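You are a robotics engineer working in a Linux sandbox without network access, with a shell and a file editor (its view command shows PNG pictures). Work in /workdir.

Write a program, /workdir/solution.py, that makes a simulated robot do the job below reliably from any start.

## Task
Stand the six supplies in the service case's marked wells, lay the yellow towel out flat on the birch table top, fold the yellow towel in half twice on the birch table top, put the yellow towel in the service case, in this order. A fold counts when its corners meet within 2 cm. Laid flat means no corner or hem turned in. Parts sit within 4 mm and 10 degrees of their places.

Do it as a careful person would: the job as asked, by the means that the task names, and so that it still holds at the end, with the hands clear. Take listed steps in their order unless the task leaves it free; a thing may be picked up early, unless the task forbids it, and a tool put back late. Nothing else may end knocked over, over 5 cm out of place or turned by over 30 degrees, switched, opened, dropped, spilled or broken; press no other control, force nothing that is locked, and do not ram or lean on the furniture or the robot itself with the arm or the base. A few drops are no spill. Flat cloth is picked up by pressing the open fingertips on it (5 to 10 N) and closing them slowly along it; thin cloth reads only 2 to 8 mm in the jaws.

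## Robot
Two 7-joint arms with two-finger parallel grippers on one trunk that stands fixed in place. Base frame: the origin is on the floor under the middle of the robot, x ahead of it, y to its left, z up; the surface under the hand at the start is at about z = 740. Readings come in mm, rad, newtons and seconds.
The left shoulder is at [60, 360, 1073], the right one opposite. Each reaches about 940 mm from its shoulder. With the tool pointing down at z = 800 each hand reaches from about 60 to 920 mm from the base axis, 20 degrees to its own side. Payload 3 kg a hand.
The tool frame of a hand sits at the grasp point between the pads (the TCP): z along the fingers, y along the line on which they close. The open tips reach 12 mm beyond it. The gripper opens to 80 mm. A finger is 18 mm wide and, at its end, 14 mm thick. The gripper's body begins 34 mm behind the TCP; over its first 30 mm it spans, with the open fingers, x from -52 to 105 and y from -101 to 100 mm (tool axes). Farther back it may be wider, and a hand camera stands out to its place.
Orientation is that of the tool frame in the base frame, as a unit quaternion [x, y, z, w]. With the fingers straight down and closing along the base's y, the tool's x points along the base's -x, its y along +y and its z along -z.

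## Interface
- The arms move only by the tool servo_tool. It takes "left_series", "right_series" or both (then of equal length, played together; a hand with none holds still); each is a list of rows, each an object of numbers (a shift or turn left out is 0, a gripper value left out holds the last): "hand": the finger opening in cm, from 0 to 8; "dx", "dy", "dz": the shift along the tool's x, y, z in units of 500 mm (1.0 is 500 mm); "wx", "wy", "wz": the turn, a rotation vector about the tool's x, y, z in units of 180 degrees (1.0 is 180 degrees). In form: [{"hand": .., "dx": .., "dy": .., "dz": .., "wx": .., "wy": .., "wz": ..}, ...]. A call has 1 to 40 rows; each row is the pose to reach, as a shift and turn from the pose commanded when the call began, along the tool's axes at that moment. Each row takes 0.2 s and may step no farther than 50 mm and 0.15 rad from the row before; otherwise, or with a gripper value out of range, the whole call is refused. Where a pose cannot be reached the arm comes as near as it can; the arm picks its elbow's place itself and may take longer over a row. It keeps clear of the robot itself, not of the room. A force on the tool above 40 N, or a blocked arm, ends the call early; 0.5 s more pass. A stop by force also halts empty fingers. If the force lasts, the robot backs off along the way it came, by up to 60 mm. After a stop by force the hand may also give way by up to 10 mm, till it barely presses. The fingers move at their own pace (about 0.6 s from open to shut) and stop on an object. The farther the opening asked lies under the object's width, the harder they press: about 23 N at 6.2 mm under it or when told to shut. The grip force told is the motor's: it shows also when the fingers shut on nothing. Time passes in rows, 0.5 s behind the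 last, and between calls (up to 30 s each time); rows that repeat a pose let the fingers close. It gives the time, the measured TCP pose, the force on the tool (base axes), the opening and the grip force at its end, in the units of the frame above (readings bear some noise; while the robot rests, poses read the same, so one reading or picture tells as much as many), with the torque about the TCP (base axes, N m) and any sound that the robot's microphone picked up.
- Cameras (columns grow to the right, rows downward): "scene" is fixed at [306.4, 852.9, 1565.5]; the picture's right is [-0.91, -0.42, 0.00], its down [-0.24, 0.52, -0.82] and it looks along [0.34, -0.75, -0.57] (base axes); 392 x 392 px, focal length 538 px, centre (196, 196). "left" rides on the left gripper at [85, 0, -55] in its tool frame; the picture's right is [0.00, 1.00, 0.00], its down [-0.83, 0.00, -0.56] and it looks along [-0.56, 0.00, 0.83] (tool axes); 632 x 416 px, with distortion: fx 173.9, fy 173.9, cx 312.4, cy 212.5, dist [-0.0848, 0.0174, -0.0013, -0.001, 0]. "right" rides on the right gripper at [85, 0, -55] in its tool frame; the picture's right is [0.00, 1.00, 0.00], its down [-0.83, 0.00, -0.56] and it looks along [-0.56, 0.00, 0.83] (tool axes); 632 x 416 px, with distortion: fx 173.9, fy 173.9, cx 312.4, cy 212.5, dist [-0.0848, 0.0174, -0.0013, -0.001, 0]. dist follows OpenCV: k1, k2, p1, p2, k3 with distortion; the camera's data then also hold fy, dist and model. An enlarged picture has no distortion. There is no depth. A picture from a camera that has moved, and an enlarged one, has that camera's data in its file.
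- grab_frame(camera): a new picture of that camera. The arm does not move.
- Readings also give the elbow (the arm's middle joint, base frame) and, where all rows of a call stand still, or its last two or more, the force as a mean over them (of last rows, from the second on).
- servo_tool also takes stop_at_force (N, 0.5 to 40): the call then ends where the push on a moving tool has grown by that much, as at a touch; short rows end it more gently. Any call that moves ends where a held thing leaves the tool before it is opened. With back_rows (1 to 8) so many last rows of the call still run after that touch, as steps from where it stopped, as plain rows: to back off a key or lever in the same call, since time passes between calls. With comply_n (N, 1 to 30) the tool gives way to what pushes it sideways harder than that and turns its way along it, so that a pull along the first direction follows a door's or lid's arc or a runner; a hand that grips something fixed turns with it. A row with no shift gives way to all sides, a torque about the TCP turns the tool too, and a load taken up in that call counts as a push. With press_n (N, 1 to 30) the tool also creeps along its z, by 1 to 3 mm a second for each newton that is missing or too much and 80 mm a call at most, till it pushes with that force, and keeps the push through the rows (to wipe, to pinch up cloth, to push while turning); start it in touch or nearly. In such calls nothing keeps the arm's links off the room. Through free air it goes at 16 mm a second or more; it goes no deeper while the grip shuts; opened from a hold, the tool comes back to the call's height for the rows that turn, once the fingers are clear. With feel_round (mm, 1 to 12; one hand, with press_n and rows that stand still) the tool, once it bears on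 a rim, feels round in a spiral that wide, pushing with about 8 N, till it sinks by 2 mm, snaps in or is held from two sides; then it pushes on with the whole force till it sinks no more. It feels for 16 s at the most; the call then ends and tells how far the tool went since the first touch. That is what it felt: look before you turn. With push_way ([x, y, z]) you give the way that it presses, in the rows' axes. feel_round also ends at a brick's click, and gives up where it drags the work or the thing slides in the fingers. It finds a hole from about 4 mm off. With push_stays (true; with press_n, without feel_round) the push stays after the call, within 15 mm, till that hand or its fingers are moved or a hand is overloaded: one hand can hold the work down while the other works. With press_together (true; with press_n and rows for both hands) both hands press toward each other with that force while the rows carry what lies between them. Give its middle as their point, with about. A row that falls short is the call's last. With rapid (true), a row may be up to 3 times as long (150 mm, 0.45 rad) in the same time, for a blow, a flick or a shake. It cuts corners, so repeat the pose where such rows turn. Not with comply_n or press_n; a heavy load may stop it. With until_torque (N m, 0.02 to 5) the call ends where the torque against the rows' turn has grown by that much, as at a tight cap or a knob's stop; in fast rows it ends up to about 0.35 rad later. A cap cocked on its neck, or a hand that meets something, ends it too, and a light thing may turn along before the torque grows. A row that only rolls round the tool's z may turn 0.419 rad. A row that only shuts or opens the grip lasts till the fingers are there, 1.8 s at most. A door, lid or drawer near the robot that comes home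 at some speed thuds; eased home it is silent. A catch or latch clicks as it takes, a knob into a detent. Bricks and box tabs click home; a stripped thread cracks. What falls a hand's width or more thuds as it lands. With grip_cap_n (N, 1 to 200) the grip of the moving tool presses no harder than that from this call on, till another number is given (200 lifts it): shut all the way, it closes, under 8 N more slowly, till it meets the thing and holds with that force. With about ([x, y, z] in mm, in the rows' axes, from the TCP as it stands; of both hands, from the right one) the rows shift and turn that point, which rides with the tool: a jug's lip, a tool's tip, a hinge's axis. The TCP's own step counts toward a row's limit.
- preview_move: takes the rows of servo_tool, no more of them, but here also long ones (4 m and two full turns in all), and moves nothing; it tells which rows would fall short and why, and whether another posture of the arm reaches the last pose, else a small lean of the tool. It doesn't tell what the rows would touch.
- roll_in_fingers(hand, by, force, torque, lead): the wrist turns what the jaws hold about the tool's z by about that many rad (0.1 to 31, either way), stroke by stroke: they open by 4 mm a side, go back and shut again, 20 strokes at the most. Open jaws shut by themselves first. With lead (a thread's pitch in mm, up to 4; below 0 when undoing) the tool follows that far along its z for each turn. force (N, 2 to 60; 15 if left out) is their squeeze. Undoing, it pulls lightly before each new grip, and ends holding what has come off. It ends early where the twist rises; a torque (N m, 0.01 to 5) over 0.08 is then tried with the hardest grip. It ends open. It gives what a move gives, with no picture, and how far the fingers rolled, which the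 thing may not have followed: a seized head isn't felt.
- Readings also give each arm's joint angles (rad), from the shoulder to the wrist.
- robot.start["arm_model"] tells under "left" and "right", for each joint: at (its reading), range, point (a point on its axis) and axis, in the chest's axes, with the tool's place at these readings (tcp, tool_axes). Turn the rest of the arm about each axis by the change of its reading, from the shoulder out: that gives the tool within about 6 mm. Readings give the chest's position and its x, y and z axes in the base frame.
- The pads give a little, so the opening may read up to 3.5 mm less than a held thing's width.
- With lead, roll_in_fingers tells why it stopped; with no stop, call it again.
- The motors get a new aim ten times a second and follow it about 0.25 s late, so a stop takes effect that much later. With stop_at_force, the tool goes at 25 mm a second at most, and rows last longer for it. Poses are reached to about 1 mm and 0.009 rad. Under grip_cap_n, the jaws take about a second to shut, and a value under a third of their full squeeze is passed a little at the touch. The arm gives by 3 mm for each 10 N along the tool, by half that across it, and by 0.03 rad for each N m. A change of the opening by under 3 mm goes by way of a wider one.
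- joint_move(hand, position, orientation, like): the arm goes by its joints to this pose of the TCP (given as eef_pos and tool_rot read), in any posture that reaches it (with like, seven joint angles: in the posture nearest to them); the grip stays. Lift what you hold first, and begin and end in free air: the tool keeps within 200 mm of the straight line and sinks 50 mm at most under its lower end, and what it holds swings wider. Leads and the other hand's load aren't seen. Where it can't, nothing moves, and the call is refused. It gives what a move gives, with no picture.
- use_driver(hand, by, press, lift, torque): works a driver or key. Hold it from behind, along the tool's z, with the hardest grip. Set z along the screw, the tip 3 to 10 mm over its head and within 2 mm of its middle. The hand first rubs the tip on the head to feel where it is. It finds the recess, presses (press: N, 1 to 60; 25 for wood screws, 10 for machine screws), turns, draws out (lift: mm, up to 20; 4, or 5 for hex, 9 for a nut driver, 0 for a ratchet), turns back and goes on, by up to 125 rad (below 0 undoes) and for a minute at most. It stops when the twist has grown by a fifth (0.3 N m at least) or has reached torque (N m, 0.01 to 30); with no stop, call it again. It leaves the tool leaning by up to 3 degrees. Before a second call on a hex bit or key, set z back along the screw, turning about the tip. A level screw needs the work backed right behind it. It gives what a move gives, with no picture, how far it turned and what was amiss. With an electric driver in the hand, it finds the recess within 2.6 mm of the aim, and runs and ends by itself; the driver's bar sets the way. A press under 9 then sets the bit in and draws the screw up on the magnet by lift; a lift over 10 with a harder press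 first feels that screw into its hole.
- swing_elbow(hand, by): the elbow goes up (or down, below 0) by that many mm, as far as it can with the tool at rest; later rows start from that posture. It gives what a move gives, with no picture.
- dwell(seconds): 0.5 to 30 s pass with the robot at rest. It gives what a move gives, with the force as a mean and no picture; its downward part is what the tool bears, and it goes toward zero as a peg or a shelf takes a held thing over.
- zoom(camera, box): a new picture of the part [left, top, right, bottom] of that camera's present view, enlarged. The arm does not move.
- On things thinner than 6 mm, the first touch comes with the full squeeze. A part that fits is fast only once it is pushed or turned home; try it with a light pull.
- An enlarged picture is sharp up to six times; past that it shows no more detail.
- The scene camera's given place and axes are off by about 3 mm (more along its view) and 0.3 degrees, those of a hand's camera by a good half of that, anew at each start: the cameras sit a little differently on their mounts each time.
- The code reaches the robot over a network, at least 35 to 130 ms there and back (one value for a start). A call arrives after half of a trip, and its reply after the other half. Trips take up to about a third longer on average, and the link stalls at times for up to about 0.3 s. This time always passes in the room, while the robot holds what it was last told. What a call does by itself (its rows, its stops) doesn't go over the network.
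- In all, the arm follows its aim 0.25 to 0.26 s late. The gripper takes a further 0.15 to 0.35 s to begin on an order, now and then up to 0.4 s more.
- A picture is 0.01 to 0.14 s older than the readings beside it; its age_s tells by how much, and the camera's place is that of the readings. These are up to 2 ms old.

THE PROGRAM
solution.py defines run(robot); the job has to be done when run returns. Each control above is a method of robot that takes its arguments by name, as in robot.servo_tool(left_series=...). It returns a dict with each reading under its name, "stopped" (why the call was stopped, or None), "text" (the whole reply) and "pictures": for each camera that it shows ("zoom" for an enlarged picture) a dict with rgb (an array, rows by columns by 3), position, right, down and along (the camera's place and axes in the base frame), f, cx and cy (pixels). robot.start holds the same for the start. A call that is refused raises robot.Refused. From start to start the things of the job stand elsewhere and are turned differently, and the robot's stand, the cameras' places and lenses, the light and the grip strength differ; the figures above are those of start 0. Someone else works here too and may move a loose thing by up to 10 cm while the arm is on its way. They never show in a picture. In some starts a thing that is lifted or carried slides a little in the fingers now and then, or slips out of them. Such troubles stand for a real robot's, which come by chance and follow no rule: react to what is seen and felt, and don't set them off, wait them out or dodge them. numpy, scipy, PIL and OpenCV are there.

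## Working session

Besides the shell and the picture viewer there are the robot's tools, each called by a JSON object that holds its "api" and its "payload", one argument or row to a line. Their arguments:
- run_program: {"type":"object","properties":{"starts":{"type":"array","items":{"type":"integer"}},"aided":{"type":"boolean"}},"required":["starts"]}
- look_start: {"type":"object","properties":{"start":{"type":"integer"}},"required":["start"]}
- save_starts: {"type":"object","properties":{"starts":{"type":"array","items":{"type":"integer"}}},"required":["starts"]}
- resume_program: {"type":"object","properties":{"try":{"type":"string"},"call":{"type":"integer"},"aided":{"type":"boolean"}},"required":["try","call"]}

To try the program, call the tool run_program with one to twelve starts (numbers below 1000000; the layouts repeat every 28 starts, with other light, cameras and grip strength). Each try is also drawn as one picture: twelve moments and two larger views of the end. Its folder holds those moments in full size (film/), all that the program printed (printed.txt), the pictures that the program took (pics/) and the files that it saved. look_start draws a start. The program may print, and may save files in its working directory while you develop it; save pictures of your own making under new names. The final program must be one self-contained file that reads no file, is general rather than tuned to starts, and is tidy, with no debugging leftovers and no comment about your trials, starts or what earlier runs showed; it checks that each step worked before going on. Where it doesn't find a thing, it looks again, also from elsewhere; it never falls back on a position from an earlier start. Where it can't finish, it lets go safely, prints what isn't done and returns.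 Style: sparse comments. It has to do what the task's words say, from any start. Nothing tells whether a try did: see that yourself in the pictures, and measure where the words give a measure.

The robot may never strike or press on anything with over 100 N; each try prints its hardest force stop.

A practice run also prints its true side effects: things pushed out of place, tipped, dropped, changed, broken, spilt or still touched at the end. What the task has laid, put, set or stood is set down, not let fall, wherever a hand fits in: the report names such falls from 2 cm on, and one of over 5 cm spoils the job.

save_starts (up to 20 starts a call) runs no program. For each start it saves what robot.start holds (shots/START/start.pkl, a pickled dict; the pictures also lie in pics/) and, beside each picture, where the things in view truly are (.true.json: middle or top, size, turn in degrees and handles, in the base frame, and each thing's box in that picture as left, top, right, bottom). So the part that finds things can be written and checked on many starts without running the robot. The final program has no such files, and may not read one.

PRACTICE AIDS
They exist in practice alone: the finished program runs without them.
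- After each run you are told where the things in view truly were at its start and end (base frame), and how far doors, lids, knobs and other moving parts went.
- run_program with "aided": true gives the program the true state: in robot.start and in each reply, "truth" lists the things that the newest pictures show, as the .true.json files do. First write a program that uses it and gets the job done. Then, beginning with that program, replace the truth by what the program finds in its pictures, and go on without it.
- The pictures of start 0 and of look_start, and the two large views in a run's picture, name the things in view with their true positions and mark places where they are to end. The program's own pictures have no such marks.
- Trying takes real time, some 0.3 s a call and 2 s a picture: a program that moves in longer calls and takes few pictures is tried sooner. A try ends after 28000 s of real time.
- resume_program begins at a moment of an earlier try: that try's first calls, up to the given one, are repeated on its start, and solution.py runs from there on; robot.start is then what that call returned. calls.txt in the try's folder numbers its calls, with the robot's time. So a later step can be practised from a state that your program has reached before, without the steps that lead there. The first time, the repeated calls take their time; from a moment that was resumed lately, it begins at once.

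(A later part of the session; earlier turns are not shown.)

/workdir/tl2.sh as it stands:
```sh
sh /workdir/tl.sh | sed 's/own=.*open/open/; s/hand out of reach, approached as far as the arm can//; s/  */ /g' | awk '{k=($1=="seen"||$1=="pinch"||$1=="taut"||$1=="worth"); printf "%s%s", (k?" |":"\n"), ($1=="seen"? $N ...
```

{"api": "run_program", "payload": {
  "starts": [0,1,2,3,4,5],
  "aided": true
}}

```text
start 0: the program ran to its end; ended at 328 s after 140 calls; force stops 1, the hardest at 40 N; side effects: none; picture: runs/046_start0/film.png
truly, at the start (base frame, mm): air duster can middle [828.0, 158.0, 789.0], turned -57.0 degrees; screen cleaner bottle middle [848.0, -76.0, 781.0], turned 119.0 degrees; foam swab tube middle [849.0, 237.0, 782.0], turned -38.0 degrees; thermal paste jar middle [776.0, -109.0, 763.0], turned -56.0 degrees; fan oil bottle middle [833.0, -10.0, 773.0], turned 117.0 degrees; solder coil tube middle [869.0, 47.0, 776.0], turned 113.0 degrees; yellow towel middle [671.0, -217.0, 762.0], its own corners [[778.0, -180.0, 751.0], [730.0, -235.0, 741.0], [642.0, -309.0, 751.0], [615.0, -114.0, 741.0]], 19% lying open; birch table top top [711.0, 15.0, 740.0], turned 90.0 degrees; service case top [671.0, 47.0, 747.0], turned 90.0 degrees; tube amplifier chassis middle [691.0, 565.0, 799.0], turned -90.0 degrees; preamp tube middle [699.0, 777.0, 782.0], turned -10.0 degrees; blue t-shirt middle [556.0, -604.0, 781.0], its own corners (two of the hem, then the upper outer ends) [[420.0, -560.0, 742.0], [556.0, -586.0, 741.0], [470.0, -680.0, 743.0], [486.0, -525.0, 741.0]], the middle of its top edge [695.0, -612.0, 749.0], 13% lying open
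truly, at the end (base frame, mm): air duster can middle [828.0, 158.0, 789.0], turned -57.0 degrees; screen cleaner bottle middle [848.0, -76.0, 781.0], turned 119.0 degrees; foam swab tube middle [849.0, 237.0, 782.0], turned -38.0 degrees; thermal paste jar middle [776.0, -109.0, 763.0], turned -56.0 degrees; fan oil bottle middle [833.0, -10.0, 773.0], turned 117.0 degrees; solder coil tube middle [869.0, 47.0, 776.0], turned 113.0 degrees; yellow towel middle [496.0, -262.0, 745.0], its own corners [[350.0, -113.0, 744.0], [614.0, -129.0, 762.0], [644.0, -379.0, 741.0], [363.0, -399.0, 741.0]], 76% lying open; birch table top top [711.0, 15.0, 740.0], turned 90.0 degrees; service case top [671.0, 47.0, 747.0], turned 90.0 degrees; tube amplifier chassis middle [691.0, 565.0, 799.0], turned -90.0 degrees; amplifier knob middle [621.0, 365.0, 749.0], turned -130.0 degrees; amplifier knob middle [621.0, 305.0, 749.0], turned -65.0 degrees; blue t-shirt middle [556.0, -604.0, 781.0], its own corners (two of the hem, then the upper outer ends) [[420.0, -560.0, 742.0], [556.0, -586.0, 741.0], [470.0, -680.0, 743.0], [486.0, -525.0, 741.0]], the middle of its top edge [695.0, -612.0, 749.0], 13% lying open; amplifier knob middle [677.0, 365.0, 749.0], turned -30.0 degrees

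start 1: the program ran to its end; ended at 190 s after 89 calls; force stops 0; side effects: none; picture: runs/046_start1/film.png
truly, at the start (base frame, mm): air duster can middle [819.0, 12.0, 789.0], turned -53.0 degrees; screen cleaner bottle middle [790.0, -180.0, 781.0], turned 74.0 degrees; foam swab tube middle [765.0, 86.0, 782.0], turned -42.0 degrees; thermal paste jar middle [769.0, -75.0, 763.0], turned 136.0 degrees; fan oil bottle middle [810.0, -236.0, 773.0], turned -70.0 degrees; solder coil tube middle [829.0, -76.0, 776.0], turned -100.0 degrees; yellow towel middle [598.0, -334.0, 763.0], its own corners [[678.0, -277.0, 741.0], [652.0, -369.0, 741.0], [542.0, -382.0, 756.0], [547.0, -207.0, 741.0]], 22% lying open; birch table top top [661.0, -135.0, 740.0], turned 90.0 degrees; service case top [621.0, -103.0, 747.0], turned 90.0 degrees; service case middle [621.0, -60.0, 756.0], turned -90.0 degrees; amplifier knob middle [571.0, 155.0, 749.0], turned -65.0 degrees; amplifier knob middle [627.0, 155.0, 749.0], turned -110.0 degrees; fuse cap middle [683.0, 155.0, 753.0], turned -90.0 degrees; amplifier knob middle [571.0, 215.0, 749.0], turned -130.0 degrees; tube shield middle [739.0, 155.0, 771.0], turned -90.0 degrees; amplifier knob middle [627.0, 215.0, 749.0], turned -30.0 degrees
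truly, at the end (base frame, mm): air duster can middle [819.0, 12.0, 789.0], turned -53.0 degrees; screen cleaner bottle middle [790.0, -180.0, 781.0], turned 74.0 degrees; foam swab tube middle [765.0, 86.0, 782.0], turned -42.0 degrees; thermal paste jar middle [769.0, -75.0, 763.0], turned 136.0 degrees; fan oil bottle middle [810.0, -236.0, 773.0], turned -70.0 degrees; solder coil tube middle [829.0, -76.0, 776.0], turned -100.0 degrees; yellow towel middle [410.0, -259.0, 755.0], its own corners [[416.0, -208.0, 751.0], [540.0, -283.0, 748.0], [410.0, -335.0, 743.0], [384.0, -138.0, 741.0]], 25% lying open; birch table top top [661.0, -135.0, 740.0], turned 90.0 degrees; service case top [621.0, -103.0, 747.0], turned 90.0 degrees; cartridge fuse middle [595.0, 627.0, 760.0], turned 90.0 degrees; preamp tube middle [649.0, 627.0, 782.0], turned -10.0 degrees; pilot bulb middle [595.0, 733.0, 763.0], turned -90.0 degrees; power tube middle [703.0, 627.0, 796.0], turned -125.0 degrees; tube amplifier chassis middle [641.0, 415.0, 799.0], turned -90.0 degrees; preamp tube middle [649.0, 733.0, 782.0], turned -50.0 degrees; service case middle [621.0, -60.0, 756.0], turned -90.0 degrees

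start 2: the program ran to its end; ended at 315 s after 133 calls; force stops 1, the hardest at 40 N; side effects: none; picture: runs/046_start2/film.png
truly, at the start (base frame, mm): air duster can middle [805.0, 205.0, 789.0], turned -64.0 degrees; screen cleaner bottle middle [754.0, 69.0, 781.0], turned 169.0 degrees; foam swab tube middle [799.0, 270.0, 782.0], turned -26.0 degrees; thermal paste jar middle [711.0, -44.0, 763.0], turned -108.0 degrees; fan oil bottle middle [814.0, 135.0, 773.0], turned -86.0 degrees; solder coil tube middle [792.0, 16.0, 776.0], turned -65.0 degrees; yellow towel middle [572.0, -133.0, 759.0], its own corners [[688.0, -130.0, 744.0], [641.0, -169.0, 741.0], [538.0, -218.0, 741.0], [514.0, -4.0, 741.0]], 29% lying open; birch table top top [661.0, 65.0, 740.0], turned 90.0 degrees; service case top [621.0, 97.0, 747.0], turned 90.0 degrees; tube shield middle [739.0, 355.0, 771.0], turned -90.0 degrees; service case middle [621.0, 140.0, 756.0], turned -90.0 degrees; fuse cap middle [683.0, 355.0, 753.0], turned -90.0 degrees; amplifier knob middle [627.0, 355.0, 749.0], turned -110.0 degrees; amplifier knob middle [571.0, 355.0, 749.0], turned -65.0 degrees; tube shield middle [795.0, 355.0, 771.0], turned -90.0 degrees; amplifier knob middle [627.0, 415.0, 749.0], turned -30.0 degrees
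truly, at the end (base frame, mm): air duster can middle [805.0, 205.0, 789.0], turned -64.0 degrees; screen cleaner bottle middle [754.0, 69.0, 781.0], turned 169.0 degrees; foam swab tube middle [799.0, 270.0, 782.0], turned -26.0 degrees; thermal paste jar middle [711.0, -44.0, 763.0], turned -108.0 degrees; fan oil bottle middle [814.0, 135.0, 773.0], turned -86.0 degrees; solder coil tube middle [792.0, 16.0, 776.0], turned -65.0 degrees; yellow towel middle [545.0, -222.0, 747.0], its own corners [[662.0, -78.0, 741.0], [657.0, -320.0, 741.0], [403.0, -300.0, 741.0], [401.0, -83.0, 741.0]], 64% lying open; birch table top top [661.0, 65.0, 740.0], turned 90.0 degrees; service case top [621.0, 97.0, 747.0], turned 90.0 degrees; tube amplifier chassis middle [641.0, 615.0, 799.0], turned -90.0 degrees; amplifier knob middle [571.0, 415.0, 749.0], turned -130.0 degrees; amplifier knob middle [571.0, 355.0, 749.0], turned -65.0 degrees; amplifier knob middle [627.0, 415.0, 749.0], turned -30.0 degrees; amplifier knob middle [627.0, 355.0, 749.0], turned -110.0 degrees; amplifier knob middle [683.0, 415.0, 749.0], turned -80.0 degrees; cartridge fuse middle [595.0, 827.0, 760.0], turned 90.0 degrees

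start 3: the program ran to its end; ended at 342 s after 145 calls; force stops 2, the hardest at 40 N; side effects: none; picture: runs/046_start3/film.png
truly, at the start (base frame, mm): air duster can middle [809.0, 240.0, 789.0], turned -155.0 degrees; screen cleaner bottle middle [820.0, 2.0, 781.0], turned 170.0 degrees; foam swab tube middle [793.0, 318.0, 782.0], turned -17.0 degrees; thermal paste jar middle [778.0, 113.0, 763.0], turned -98.0 degrees; fan oil bottle middle [739.0, -26.0, 773.0], turned 1.0 degrees; solder coil tube middle [786.0, 182.0, 776.0], turned 40.0 degrees; yellow towel middle [585.0, -127.0, 759.0], its own corners [[707.0, -152.0, 744.0], [634.0, -182.0, 741.0], [528.0, -202.0, 742.0], [582.0, 13.0, 741.0]], 31% lying open; birch table top top [661.0, 115.0, 740.0], turned 90.0 degrees; service case top [621.0, 147.0, 747.0], turned 90.0 degrees; service case middle [621.0, 190.0, 756.0], turned -90.0 degrees; amplifier knob middle [571.0, 405.0, 749.0], turned -65.0 degrees; amplifier knob middle [627.0, 405.0, 749.0], turned -110.0 degrees; blue t-shirt middle [506.0, -504.0, 781.0], its own corners (two of the hem, then the upper outer ends) [[370.0, -460.0, 742.0], [506.0, -486.0, 741.0], [420.0, -580.0, 743.0], [436.0, -425.0, 741.0]], the middle of its top edge [645.0, -512.0, 749.0], 13% lying open; amplifier knob middle [571.0, 465.0, 749.0], turned -130.0 degrees; fuse cap middle [683.0, 405.0, 753.0], turned -90.0 degrees; amplifier knob middle [627.0, 465.0, 749.0], turned -30.0 degrees
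truly, at the end (base frame, mm): air duster can middle [809.0, 240.0, 789.0], turned -155.0 degrees; screen cleaner bottle middle [820.0, 2.0, 781.0], turned 170.0 degrees; foam swab tube middle [793.0, 318.0, 782.0], turned -17.0 degrees; thermal paste jar middle [778.0, 113.0, 763.0], turned -98.0 degrees; fan oil bottle middle [739.0, -26.0, 773.0], turned 1.0 degrees; solder coil tube middle [786.0, 182.0, 776.0], turned 40.0 degrees; yellow towel middle [484.0, -155.0, 747.0], its own corners [[632.0, -264.0, 741.0], [372.0, -269.0, 756.0], [381.0, -54.0, 741.0], [590.0, -23.0, 761.0]], 64% lying open; birch table top top [661.0, 115.0, 740.0], turned 90.0 degrees; service case top [621.0, 147.0, 747.0], turned 90.0 degrees; amplifier knob middle [571.0, 465.0, 749.0], turned -130.0 degrees; amplifier knob middle [571.0, 405.0, 749.0], turned -65.0 degrees; tube amplifier chassis middle [641.0, 665.0, 799.0], turned -90.0 degrees; amplifier knob middle [627.0, 465.0, 749.0], turned -30.0 degrees; amplifier knob middle [627.0, 405.0, 749.0], turned -110.0 degrees; amplifier knob middle [683.0, 465.0, 749.0], turned -80.0 degrees; fuse cap middle [683.0, 405.0, 753.0], turned -90.0 degrees

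start 4: the program ran to its end; ended at 213 s after 94 calls; force stops 0; side effects: none; picture: runs/046_start4/film.png
truly, at the start (base frame, mm): air duster can middle [796.0, -143.0, 789.0], turned 12.0 degrees; screen cleaner bottle middle [811.0, 134.0, 781.0], turned -53.0 degrees; foam swab tube middle [826.0, 222.0, 782.0], turned -25.0 degrees; thermal paste jar middle [760.0, 75.0, 763.0], turned -78.0 degrees; fan oil bottle middle [777.0, 15.0, 773.0], turned 127.0 degrees; solder coil tube middle [784.0, -43.0, 776.0], turned 68.0 degrees; yellow towel middle [615.0, -237.0, 760.0], its own corners [[726.0, -203.0, 745.0], [685.0, -253.0, 741.0], [579.0, -325.0, 741.0], [537.0, -125.0, 759.0]], 25% lying open; birch table top top [661.0, 15.0, 740.0], turned 90.0 degrees; service case top [621.0, 47.0, 747.0], turned 90.0 degrees; service case middle [621.0, 90.0, 756.0], turned -90.0 degrees; tube shield middle [739.0, 305.0, 771.0], turned -90.0 degrees; fuse cap middle [683.0, 305.0, 753.0], turned -90.0 degrees; amplifier knob middle [627.0, 305.0, 749.0], turned -110.0 degrees; amplifier knob middle [571.0, 305.0, 749.0], turned -65.0 degrees; tube shield middle [795.0, 305.0, 771.0], turned -90.0 degrees; amplifier knob middle [627.0, 365.0, 749.0], turned -30.0 degrees
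truly, at the end (base frame, mm): air duster can middle [796.0, -143.0, 789.0], turned 12.0 degrees; screen cleaner bottle middle [811.0, 134.0, 781.0], turned -53.0 degrees; foam swab tube middle [826.0, 222.0, 782.0], turned -25.0 degrees; thermal paste jar middle [760.0, 75.0, 763.0], turned -78.0 degrees; fan oil bottle middle [777.0, 15.0, 773.0], turned 127.0 degrees; solder coil tube middle [784.0, -43.0, 776.0], turned 68.0 degrees; yellow towel middle [536.0, -269.0, 743.0], its own corners [[686.0, -106.0, 749.0], [677.0, -408.0, 754.0], [390.0, -434.0, 746.0], [385.0, -120.0, 749.0]], 94% lying open; birch table top top [661.0, 15.0, 740.0], turned 90.0 degrees; service case top [621.0, 47.0, 747.0], turned 90.0 degrees; tube amplifier chassis middle [641.0, 565.0, 799.0], turned -90.0 degrees; amplifier knob middle [571.0, 365.0, 749.0], turned -130.0 degrees; amplifier knob middle [627.0, 365.0, 749.0], turned -30.0 degrees; preamp tube middle [649.0, 777.0, 782.0], turned -10.0 degrees; amplifier knob middle [571.0, 305.0, 749.0], turned -65.0 degrees; blue t-shirt middle [506.0, -604.0, 781.0], its own corners (two of the hem, then the upper outer ends) [[370.0, -560.0, 742.0], [506.0, -586.0, 741.0], [420.0, -680.0, 743.0], [436.0, -525.0, 741.0]], the middle of its top edge [645.0, -612.0, 749.0], 13% lying open; power tube middle [703.0, 777.0, 796.0], turned -125.0 degrees

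start 5: the program ran to its end; ended at 322 s after 144 calls; force stops 1, the hardest at 40 N; side effects: none; picture: runs/046_start5/film.png
truly, at the start (base frame, mm): air duster can middle [768.0, 193.0, 789.0], turned -88.0 degrees; screen cleaner bottle middle [823.0, -56.0, 781.0], turned 99.0 degrees; foam swab tube middle [828.0, 239.0, 782.0], turned -68.0 degrees; thermal paste jar middle [830.0, 113.0, 763.0], turned -44.0 degrees; fan oil bottle middle [823.0, 173.0, 773.0], turned 134.0 degrees; solder coil tube middle [769.0, -114.0, 776.0], turned -102.0 degrees; yellow towel middle [572.0, -147.0, 760.0], its own corners [[691.0, -151.0, 744.0], [638.0, -194.0, 741.0], [530.0, -226.0, 741.0], [559.0, -28.0, 741.0]], 30% lying open; birch table top top [661.0, 65.0, 740.0], turned 90.0 degrees; service case top [621.0, 97.0, 747.0], turned 90.0 degrees; amplifier knob middle [571.0, 355.0, 749.0], turned -65.0 degrees; amplifier knob middle [627.0, 355.0, 749.0], turned -110.0 degrees; amplifier knob middle [571.0, 415.0, 749.0], turned -130.0 degrees; fuse cap middle [683.0, 355.0, 753.0], turned -90.0 degrees; amplifier knob middle [627.0, 415.0, 749.0], turned -30.0 degrees; tube shield middle [739.0, 355.0, 771.0], turned -90.0 degrees; service case middle [621.0, 140.0, 756.0], turned -90.0 degrees
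truly, at the end (base frame, mm): air duster can middle [768.0, 193.0, 789.0], turned -88.0 degrees; screen cleaner bottle middle [823.0, -56.0, 781.0], turned 99.0 degrees; foam swab tube middle [828.0, 239.0, 782.0], turned -68.0 degrees; thermal paste jar middle [830.0, 113.0, 763.0], turned -44.0 degrees; fan oil bottle middle [823.0, 173.0, 773.0], turned 134.0 degrees; solder coil tube middle [769.0, -114.0, 776.0], turned -102.0 degrees; yellow towel middle [567.0, -214.0, 742.0], its own corners [[719.0, -368.0, 742.0], [420.0, -361.0, 759.0], [418.0, -55.0, 748.0], [724.0, -79.0, 741.0]], 96% lying open; birch table top top [661.0, 65.0, 740.0], turned 90.0 degrees; service case top [621.0, 97.0, 747.0], turned 90.0 degrees; tube amplifier chassis middle [641.0, 615.0, 799.0], turned -90.0 degrees; amplifier knob middle [571.0, 415.0, 749.0], turned -130.0 degrees; amplifier knob middle [571.0, 355.0, 749.0], turned -65.0 degrees; amplifier knob middle [627.0, 415.0, 749.0], turned -30.0 degrees; amplifier knob middle [627.0, 355.0, 749.0], turned -110.0 degrees; amplifier knob middle [683.0, 415.0, 749.0], turned -80.0 degrees; cartridge fuse middle [595.0, 827.0, 760.0], turned 90.0 degrees
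```

```bash
cd /workdir && C=5 sh tl2.sh
```

```text
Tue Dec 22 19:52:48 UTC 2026
== runs/046_start0
view[7] t=11.5 area=0.194 open=0.19 top=813.0  | worth [(c2:3, 0.1), (c1:45, -1.1), (c0:3, -0.5), (c3:22, 0.6)] 4 |c3:18 |left 2.9
view[17] t=34.6 area=0.442 open=0.44 top=796.0  |c2:1 |right 3.4 | taut 199 2.9 2.7
view[36] t=82.2 area=0.630 open=0.63 top=778.0  | worth [(c2:1, 0.8), (c1:30, 0.6), (c0:105, 0.6), (c3:27, 0.2)] 3
 hem 1 -79 279 [(0.9, -79), (0.7, -99), (0.2, 1)] |c2:1
 [41] stopped in row 1 (right hand): the force on the tool passed its limit at 40 N (the readings are from after the stop); the commanded pose is now the measured one |right 11.7 |c1:30 |left 2.1 | taut 239 2.1 11.8
view[64] t=146.1 area=0.834 open=0.83 top=761.0  | worth [(c3:3, 0.7), (c2:3, 0.7), (c1:34, 0.4), (c0:33, 0.9)] 2
 hem -1 -7 271 [(0.9, 6), (0.2, -89), (1.2, -7)] |c3:3 |right 2.4 |c0:31 |left 3.5 | taut 225 3.7 1.8
view[89] t=204.4 area=0.717 open=0.71 top=772.0  | worth [(c3:44, 0.1), (c2:5, -0.3), (c1:4, 0.8), (c0:29, 0.6)] 4
 hem 1 -3 297 [(1.7, -3), (0.9, -86), (-0.2, 9)] |c2:3 |right 2.6 |c1:6 |left 2.9 | taut 231 2.8 2.7
view[115] t=270.6 area=0.826 open=0.83 top=771.0  | worth [(c3:3, 0.9), (c2:17, -0.1), (c1:15, -0.3), (c0:4, 0.9)] 3
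 hem -1 0 311 [(0.0, 5), (0.7, -95), (1.9, 0)] |c3:2 |right 2.7 |c0:2 |left 2.5 | taut 243 2.5 2.6
view[140] t=327.4 area=0.766 open=0.76 top=770.0 
== runs/046_start1
view[7] t=10.8 area=0.220 open=0.22 top=816.0  | worth [(c2:25, 0.4), (c1:19, -0.6), (c0:6, 0.5), (c3:32, -0.2)] 5 |c3:6 |left 3.4
view[17] t=35.7 area=0.289 open=0.29 top=786.0 
view[23] t=48.3 area=0.294 open=0.29 top=785.0  | worth [(c2:47, -0.5), (c1:20, 0.1), (c0:18, 0.9), (c3:33, -0.6)] 4 |c3:1 |left 3.8
view[33] t=71.2 area=0.276 open=0.27 top=784.0 
view[40] t=84.6 area=0.305 open=0.3 top=783.0  | worth [(c2:46, -0.4), (c1:4, 0.7), (c0:26, 0.8), (c3:9, 0.6)] 1 |c3:2 |left 7.9
view[50] t=104.6 area=0.263 open=0.27 top=788.0 
view[57] t=117.5 area=0.311 open=0.31 top=788.0  | worth [(c2:43, -0.5), (c1:27, -0.4), (c0:17, 0.6), (c3:43, -0.6)] 3 |c3:1 |left 4.4
view[67] t=141.7 area=0.255 open=0.28 top=789.0 
view[73] t=154.9 area=0.283 open=0.29 top=791.0  | worth [(c2:65, -0.5), (c1:30, -0.4), (c0:15, 0.6), (c3:65, -0.5)] 3 |c0:10 |left 2.8
view[83] t=177.2 area=0.153 open=0.25 top=782.0 
view[89] t=189.3 area=0.251 open=0.25 top=786.0 
== runs/046_start2
view[7] t=10.4 area=0.284 open=0.29 top=802.0  | worth [(c2:86, -0.7), (c1:54, -0.6), (c0:2, 0.2), (c3:2, 0.4)] 5 |c3:41 |left 3.0
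view[18] t=31.9 area=0.293 open=0.32 top=794.0  |c1:74 |right 2.9
 [24] left : row 4 (row 4: the arm would meet the other arm; short by 7.0 mm and 0.0 rad) | taut 220 2.9 2.9
view[38] t=89.6 area=0.483 open=0.48 top=783.0  | worth [(c1:93, -0.4), (c0:5, 0.9), (c3:3, 0.2), (c3:117, 0.4)] 4
 hem 1 35 258 [(0.5, 35), (-0.4, 12)] |c3:19 |left 5.4 |c0:4 |right 2.4 | taut 200 5.3 2.4
view[64] t=150.7 area=0.553 open=0.56 top=790.0  | worth [(c1:4, 0.6), (c0:1, -0.0), (c3:7, 0.7), (c2:21, -0.0)] 4
 hem -1 -83 244 [(0.1, -1), (0.3, -83)] |c2:22 |right 3.9 |c3:4 |left 4.2 | taut 253 4.5 3.8
view[89] t=214.9 area=0.577 open=0.56 top=778.0  | worth [(c2:56, 0.6), (c1:34, 0.6), (c0:1, 0.3), (c3:2, 0.4)] 2
 hem -1 -103 277 [(0.6, -21), (0.8, -103), (0.6, 5)] |c3:1 |right 3.6
 [95] stopped in row 10 (right hand): the force on the tool passed its limit at 40 N (the readings are from after the stop); the commanded pose is now the measured one |c0:42
 [97] left : row 23 (row 23: joint 1, 2 at its end (1 is at the shoulder); short by 18.0 mm and 0.052 rad)
 [98] left : row 1 (row 1: joint 1 at its end (1 is at the shoulder); short by 12.0 mm and 0.0 rad)
 REFUSED joint_move it found no way there; nothing moved
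 [99] left : row 1 (row 1: joint 1 at its end (1 is at the shoulder); short by 22.0 mm and 0.07 rad) |c0:6
 [101] left : row 1 (row 1: joint 1, 2 at its end (1 is at the shoulder); short by 19.0 mm and 0.035 rad)
view[107] t=249.4 area=0.571 open=0.56 top=775.0  | worth [(c2:55, 0.6), (c1:31, 0.5), (c0:0, 0.4), (c3:16, -0.1)] 4
 hem 1 -16 268 [(0.7, -16), (0.7, -99), (0.5, 8)] |c1:30 |right 5.3 |c0:2 |left 3.8 | taut 198 3.8 3.5
view[132] t=314.3 area=0.645 open=0.64 top=776.0 
== runs/046_start3
view[7] t=9.8 area=0.298 open=0.31 top=810.0  | worth [(c1:43, -0.7), (c0:2, -0.2), (c3:3, 0.7), (c2:65, 0.3)] 6 |c3:1 |left 2.1
view[18] t=34.6 area=0.375 open=0.39 top=804.0  |c2:68 |right 6.0 | taut 296 1.9 3.5
view[40] t=87.9 area=0.503 open=0.51 top=769.0  | worth [(c1:24, 0.6), (c0:4, 0.8), (c3:3, 0.8), (c1:79, -0.7)] 1
 hem 1 40 293 [(0.4, -48), (1.1, 40), (0.7, -10)] |c3:1 |left 2.6 |c0:3 |right 2.7 | taut 224 2.5 2.6
view[66] t=154.1 area=0.767 open=0.77 top=777.0  | worth [(c1:5, -0.3), (c0:2, 0.7), (c3:3, 0.7), (c2:31, 0.9)] 3
 hem -1 -3 269 [(0.9, -93), (0.3, -1), (0.7, -91), (1.3, -3)] |c1:4
 [71] stopped in row 1 (right hand): the force on the tool passed its limit at 40 N (the readings are from after the stop); the commanded pose is now the measured one |right 2.2 |c2:30 |left 5.8 | taut 196 2.4 2.1
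view[93] t=217.2 area=0.744 open=0.75 top=774.0  | worth [(c1:14, -0.3), (c0:2, 0.7), (c3:2, 0.9), (c2:3, 0.7)] 2
 hem 1 3 305 [(0.6, -95), (1.9, 3), (0.3, -87), (0.1, -1)] |c0:1 |right 3.3 |c3:4 |left 2.6 | taut 225 2.3 3.7
view[118] t=279.7 area=0.809 open=0.81 top=769.0  | worth [(c1:5, -0.1), (c0:2, 0.7), (c3:6, 0.7), (c2:29, 0.8)] 3
 hem -1 0 276 [(0.8, -92), (0.8, -2), (1.0, -87), (1.3, 0)] |c1:9
 [123] stopped in row 1 (right hand): the force on the tool passed its limit at 40 N (the readings are from after the stop); the commanded pose is now the measured one |right 2.7 |c2:28 |left 2.9 | taut 197 2.9 2.8
view[145] t=341.3 area=0.648 open=0.64 top=772.0 
== runs/046_start4
view[7] t=10.1 area=0.251 open=0.25 top=808.0  | worth [(c3:68, -0.5), (c2:34, 0.4), (c0:2, 0.2), (c3:5, 0.7)] 4 |c3:5 |left 3.3
view[17] t=31.4 area=0.386 open=0.4 top=800.0  |c2:15 |right 2.3 | taut 219 3.2 2.3
view[39] t=86.8 area=0.623 open=0.62 top=767.0  | worth [(c1:121, -1.4), (c1:5, 0.5), (c0:1, 1.0), (c3:5, 0.7)] 3
 hem 1 -31 295 [(1.1, -31), (0.4, 1)] |c1:3 |right 2.5 |c0:2 |left 3.2 | taut 229 3.0 2.4
view[64] t=151.4 area=0.906 open=0.9 top=761.0  | worth [(c2:2, 0.9), (c1:6, 0.9), (c0:8, -0.7), (c3:2, 0.8)] 2
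 smooth right 0 80 c0:15 -0.9 [-1.26 -1.23 4.46] [-0.2, 0.19, 0.0]
 smooth right 0 80 c0:57 -1.1 [ 0.34 -1.59 4.7 ] [-0.25, 0.0, 0.02]
view[79] t=182.9 area=0.945 open=0.94 top=759.0  | worth [(c2:1, 0.9), (c1:5, 0.8), (c0:4, 0.3), (c3:2, 0.8)] 1
 smooth right -28 68 c0:24 -1.6 [-0.34 -1.4 4.04] [-0.18, 0.09, 0.03]
 smooth right 0 80 c0:27 -1.1 [-1.32 -0.59 4.74] [-0.16, 0.27, -0.03]
view[94] t=212.5 area=0.947 open=0.94 top=759.0  | worth [(c2:1, 0.8), (c1:5, 0.8), (c0:3, 0.6), (c3:3, 0.9)] 0
== runs/046_start5
view[7] t=10.5 area=0.298 open=0.3 top=804.0  | worth [(c2:82, -0.6), (c1:43, -0.8), (c0:12, 0.0), (c3:64, 0.3)] 4 |c3:0 |left 2.8
view[17] t=33.4 area=0.350 open=0.35 top=793.0  |c1:55 |right 4.3 | taut 261 2.8 3.2
view[39] t=89.0 area=0.586 open=0.58 top=772.0  | worth [(c1:4, 0.8), (c0:2, 1.0), (c3:2, 0.7), (c3:112, -0.2)] 2
 hem 1 44 283 [(0.8, -49), (1.0, 44), (0.8, 11)] |c3:1 |left 2.4 |c0:1 |right 2.5 | taut 231 2.4 2.5
view[67] t=153.9 area=0.924 open=0.92 top=758.0  | worth [(c1:8, 0.6), (c0:1, 0.8), (c3:3, 0.6), (c2:1, 0.8)] 0
 hem -1 2 312 [(0.6, 1), (1.1, -92), (1.9, 2)] |c1:6
 [71] stopped in row 5 (right hand): the force on the tool passed its limit at 40 N (the readings are from after the stop); the commanded pose is now the measured one |right 2.3 |c2:2 |left 2.6 | taut 252 2.3 2.3
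view[92] t=209.5 area=0.809 open=0.8 top=771.0  | worth [(c1:4, 0.6), (c0:3, -0.1), (c3:1, 0.9), (c2:3, 1.0)] 3
 hem 1 -11 306 [(0.6, -101), (1.9, -11), (1.3, -93), (0.2, -2)] |c0:3 |right 2.6 |c3:0 |left 2.3 | taut 236 2.3 2.6
view[117] t=271.4 area=0.872 open=0.87 top=771.0  | worth [(c1:7, 0.9), (c0:3, 0.2), (c3:10, -0.2), (c2:2, 0.9)] 4
 smooth right 0 80 c0:23 -0.7 [-1.52 1.16 5.18] [0.18, 0.19, 0.01]
 smooth right 0 80 c3:17 -0.8 [-1.82 -1.8 7.81] [-0.3, 0.31, 0.02]
 smooth right 0 80 c0:94 -0.9 [-0.05 1.47 4.12] [0.23, 0.04, -0.04]
 smooth right 0 80 c3:52 -0.8 [-1.61 -0.03 4.94] [0.01, 0.15, 0.02]
view[144] t=321.7 area=0.962 open=0.96 top=759.0 
```

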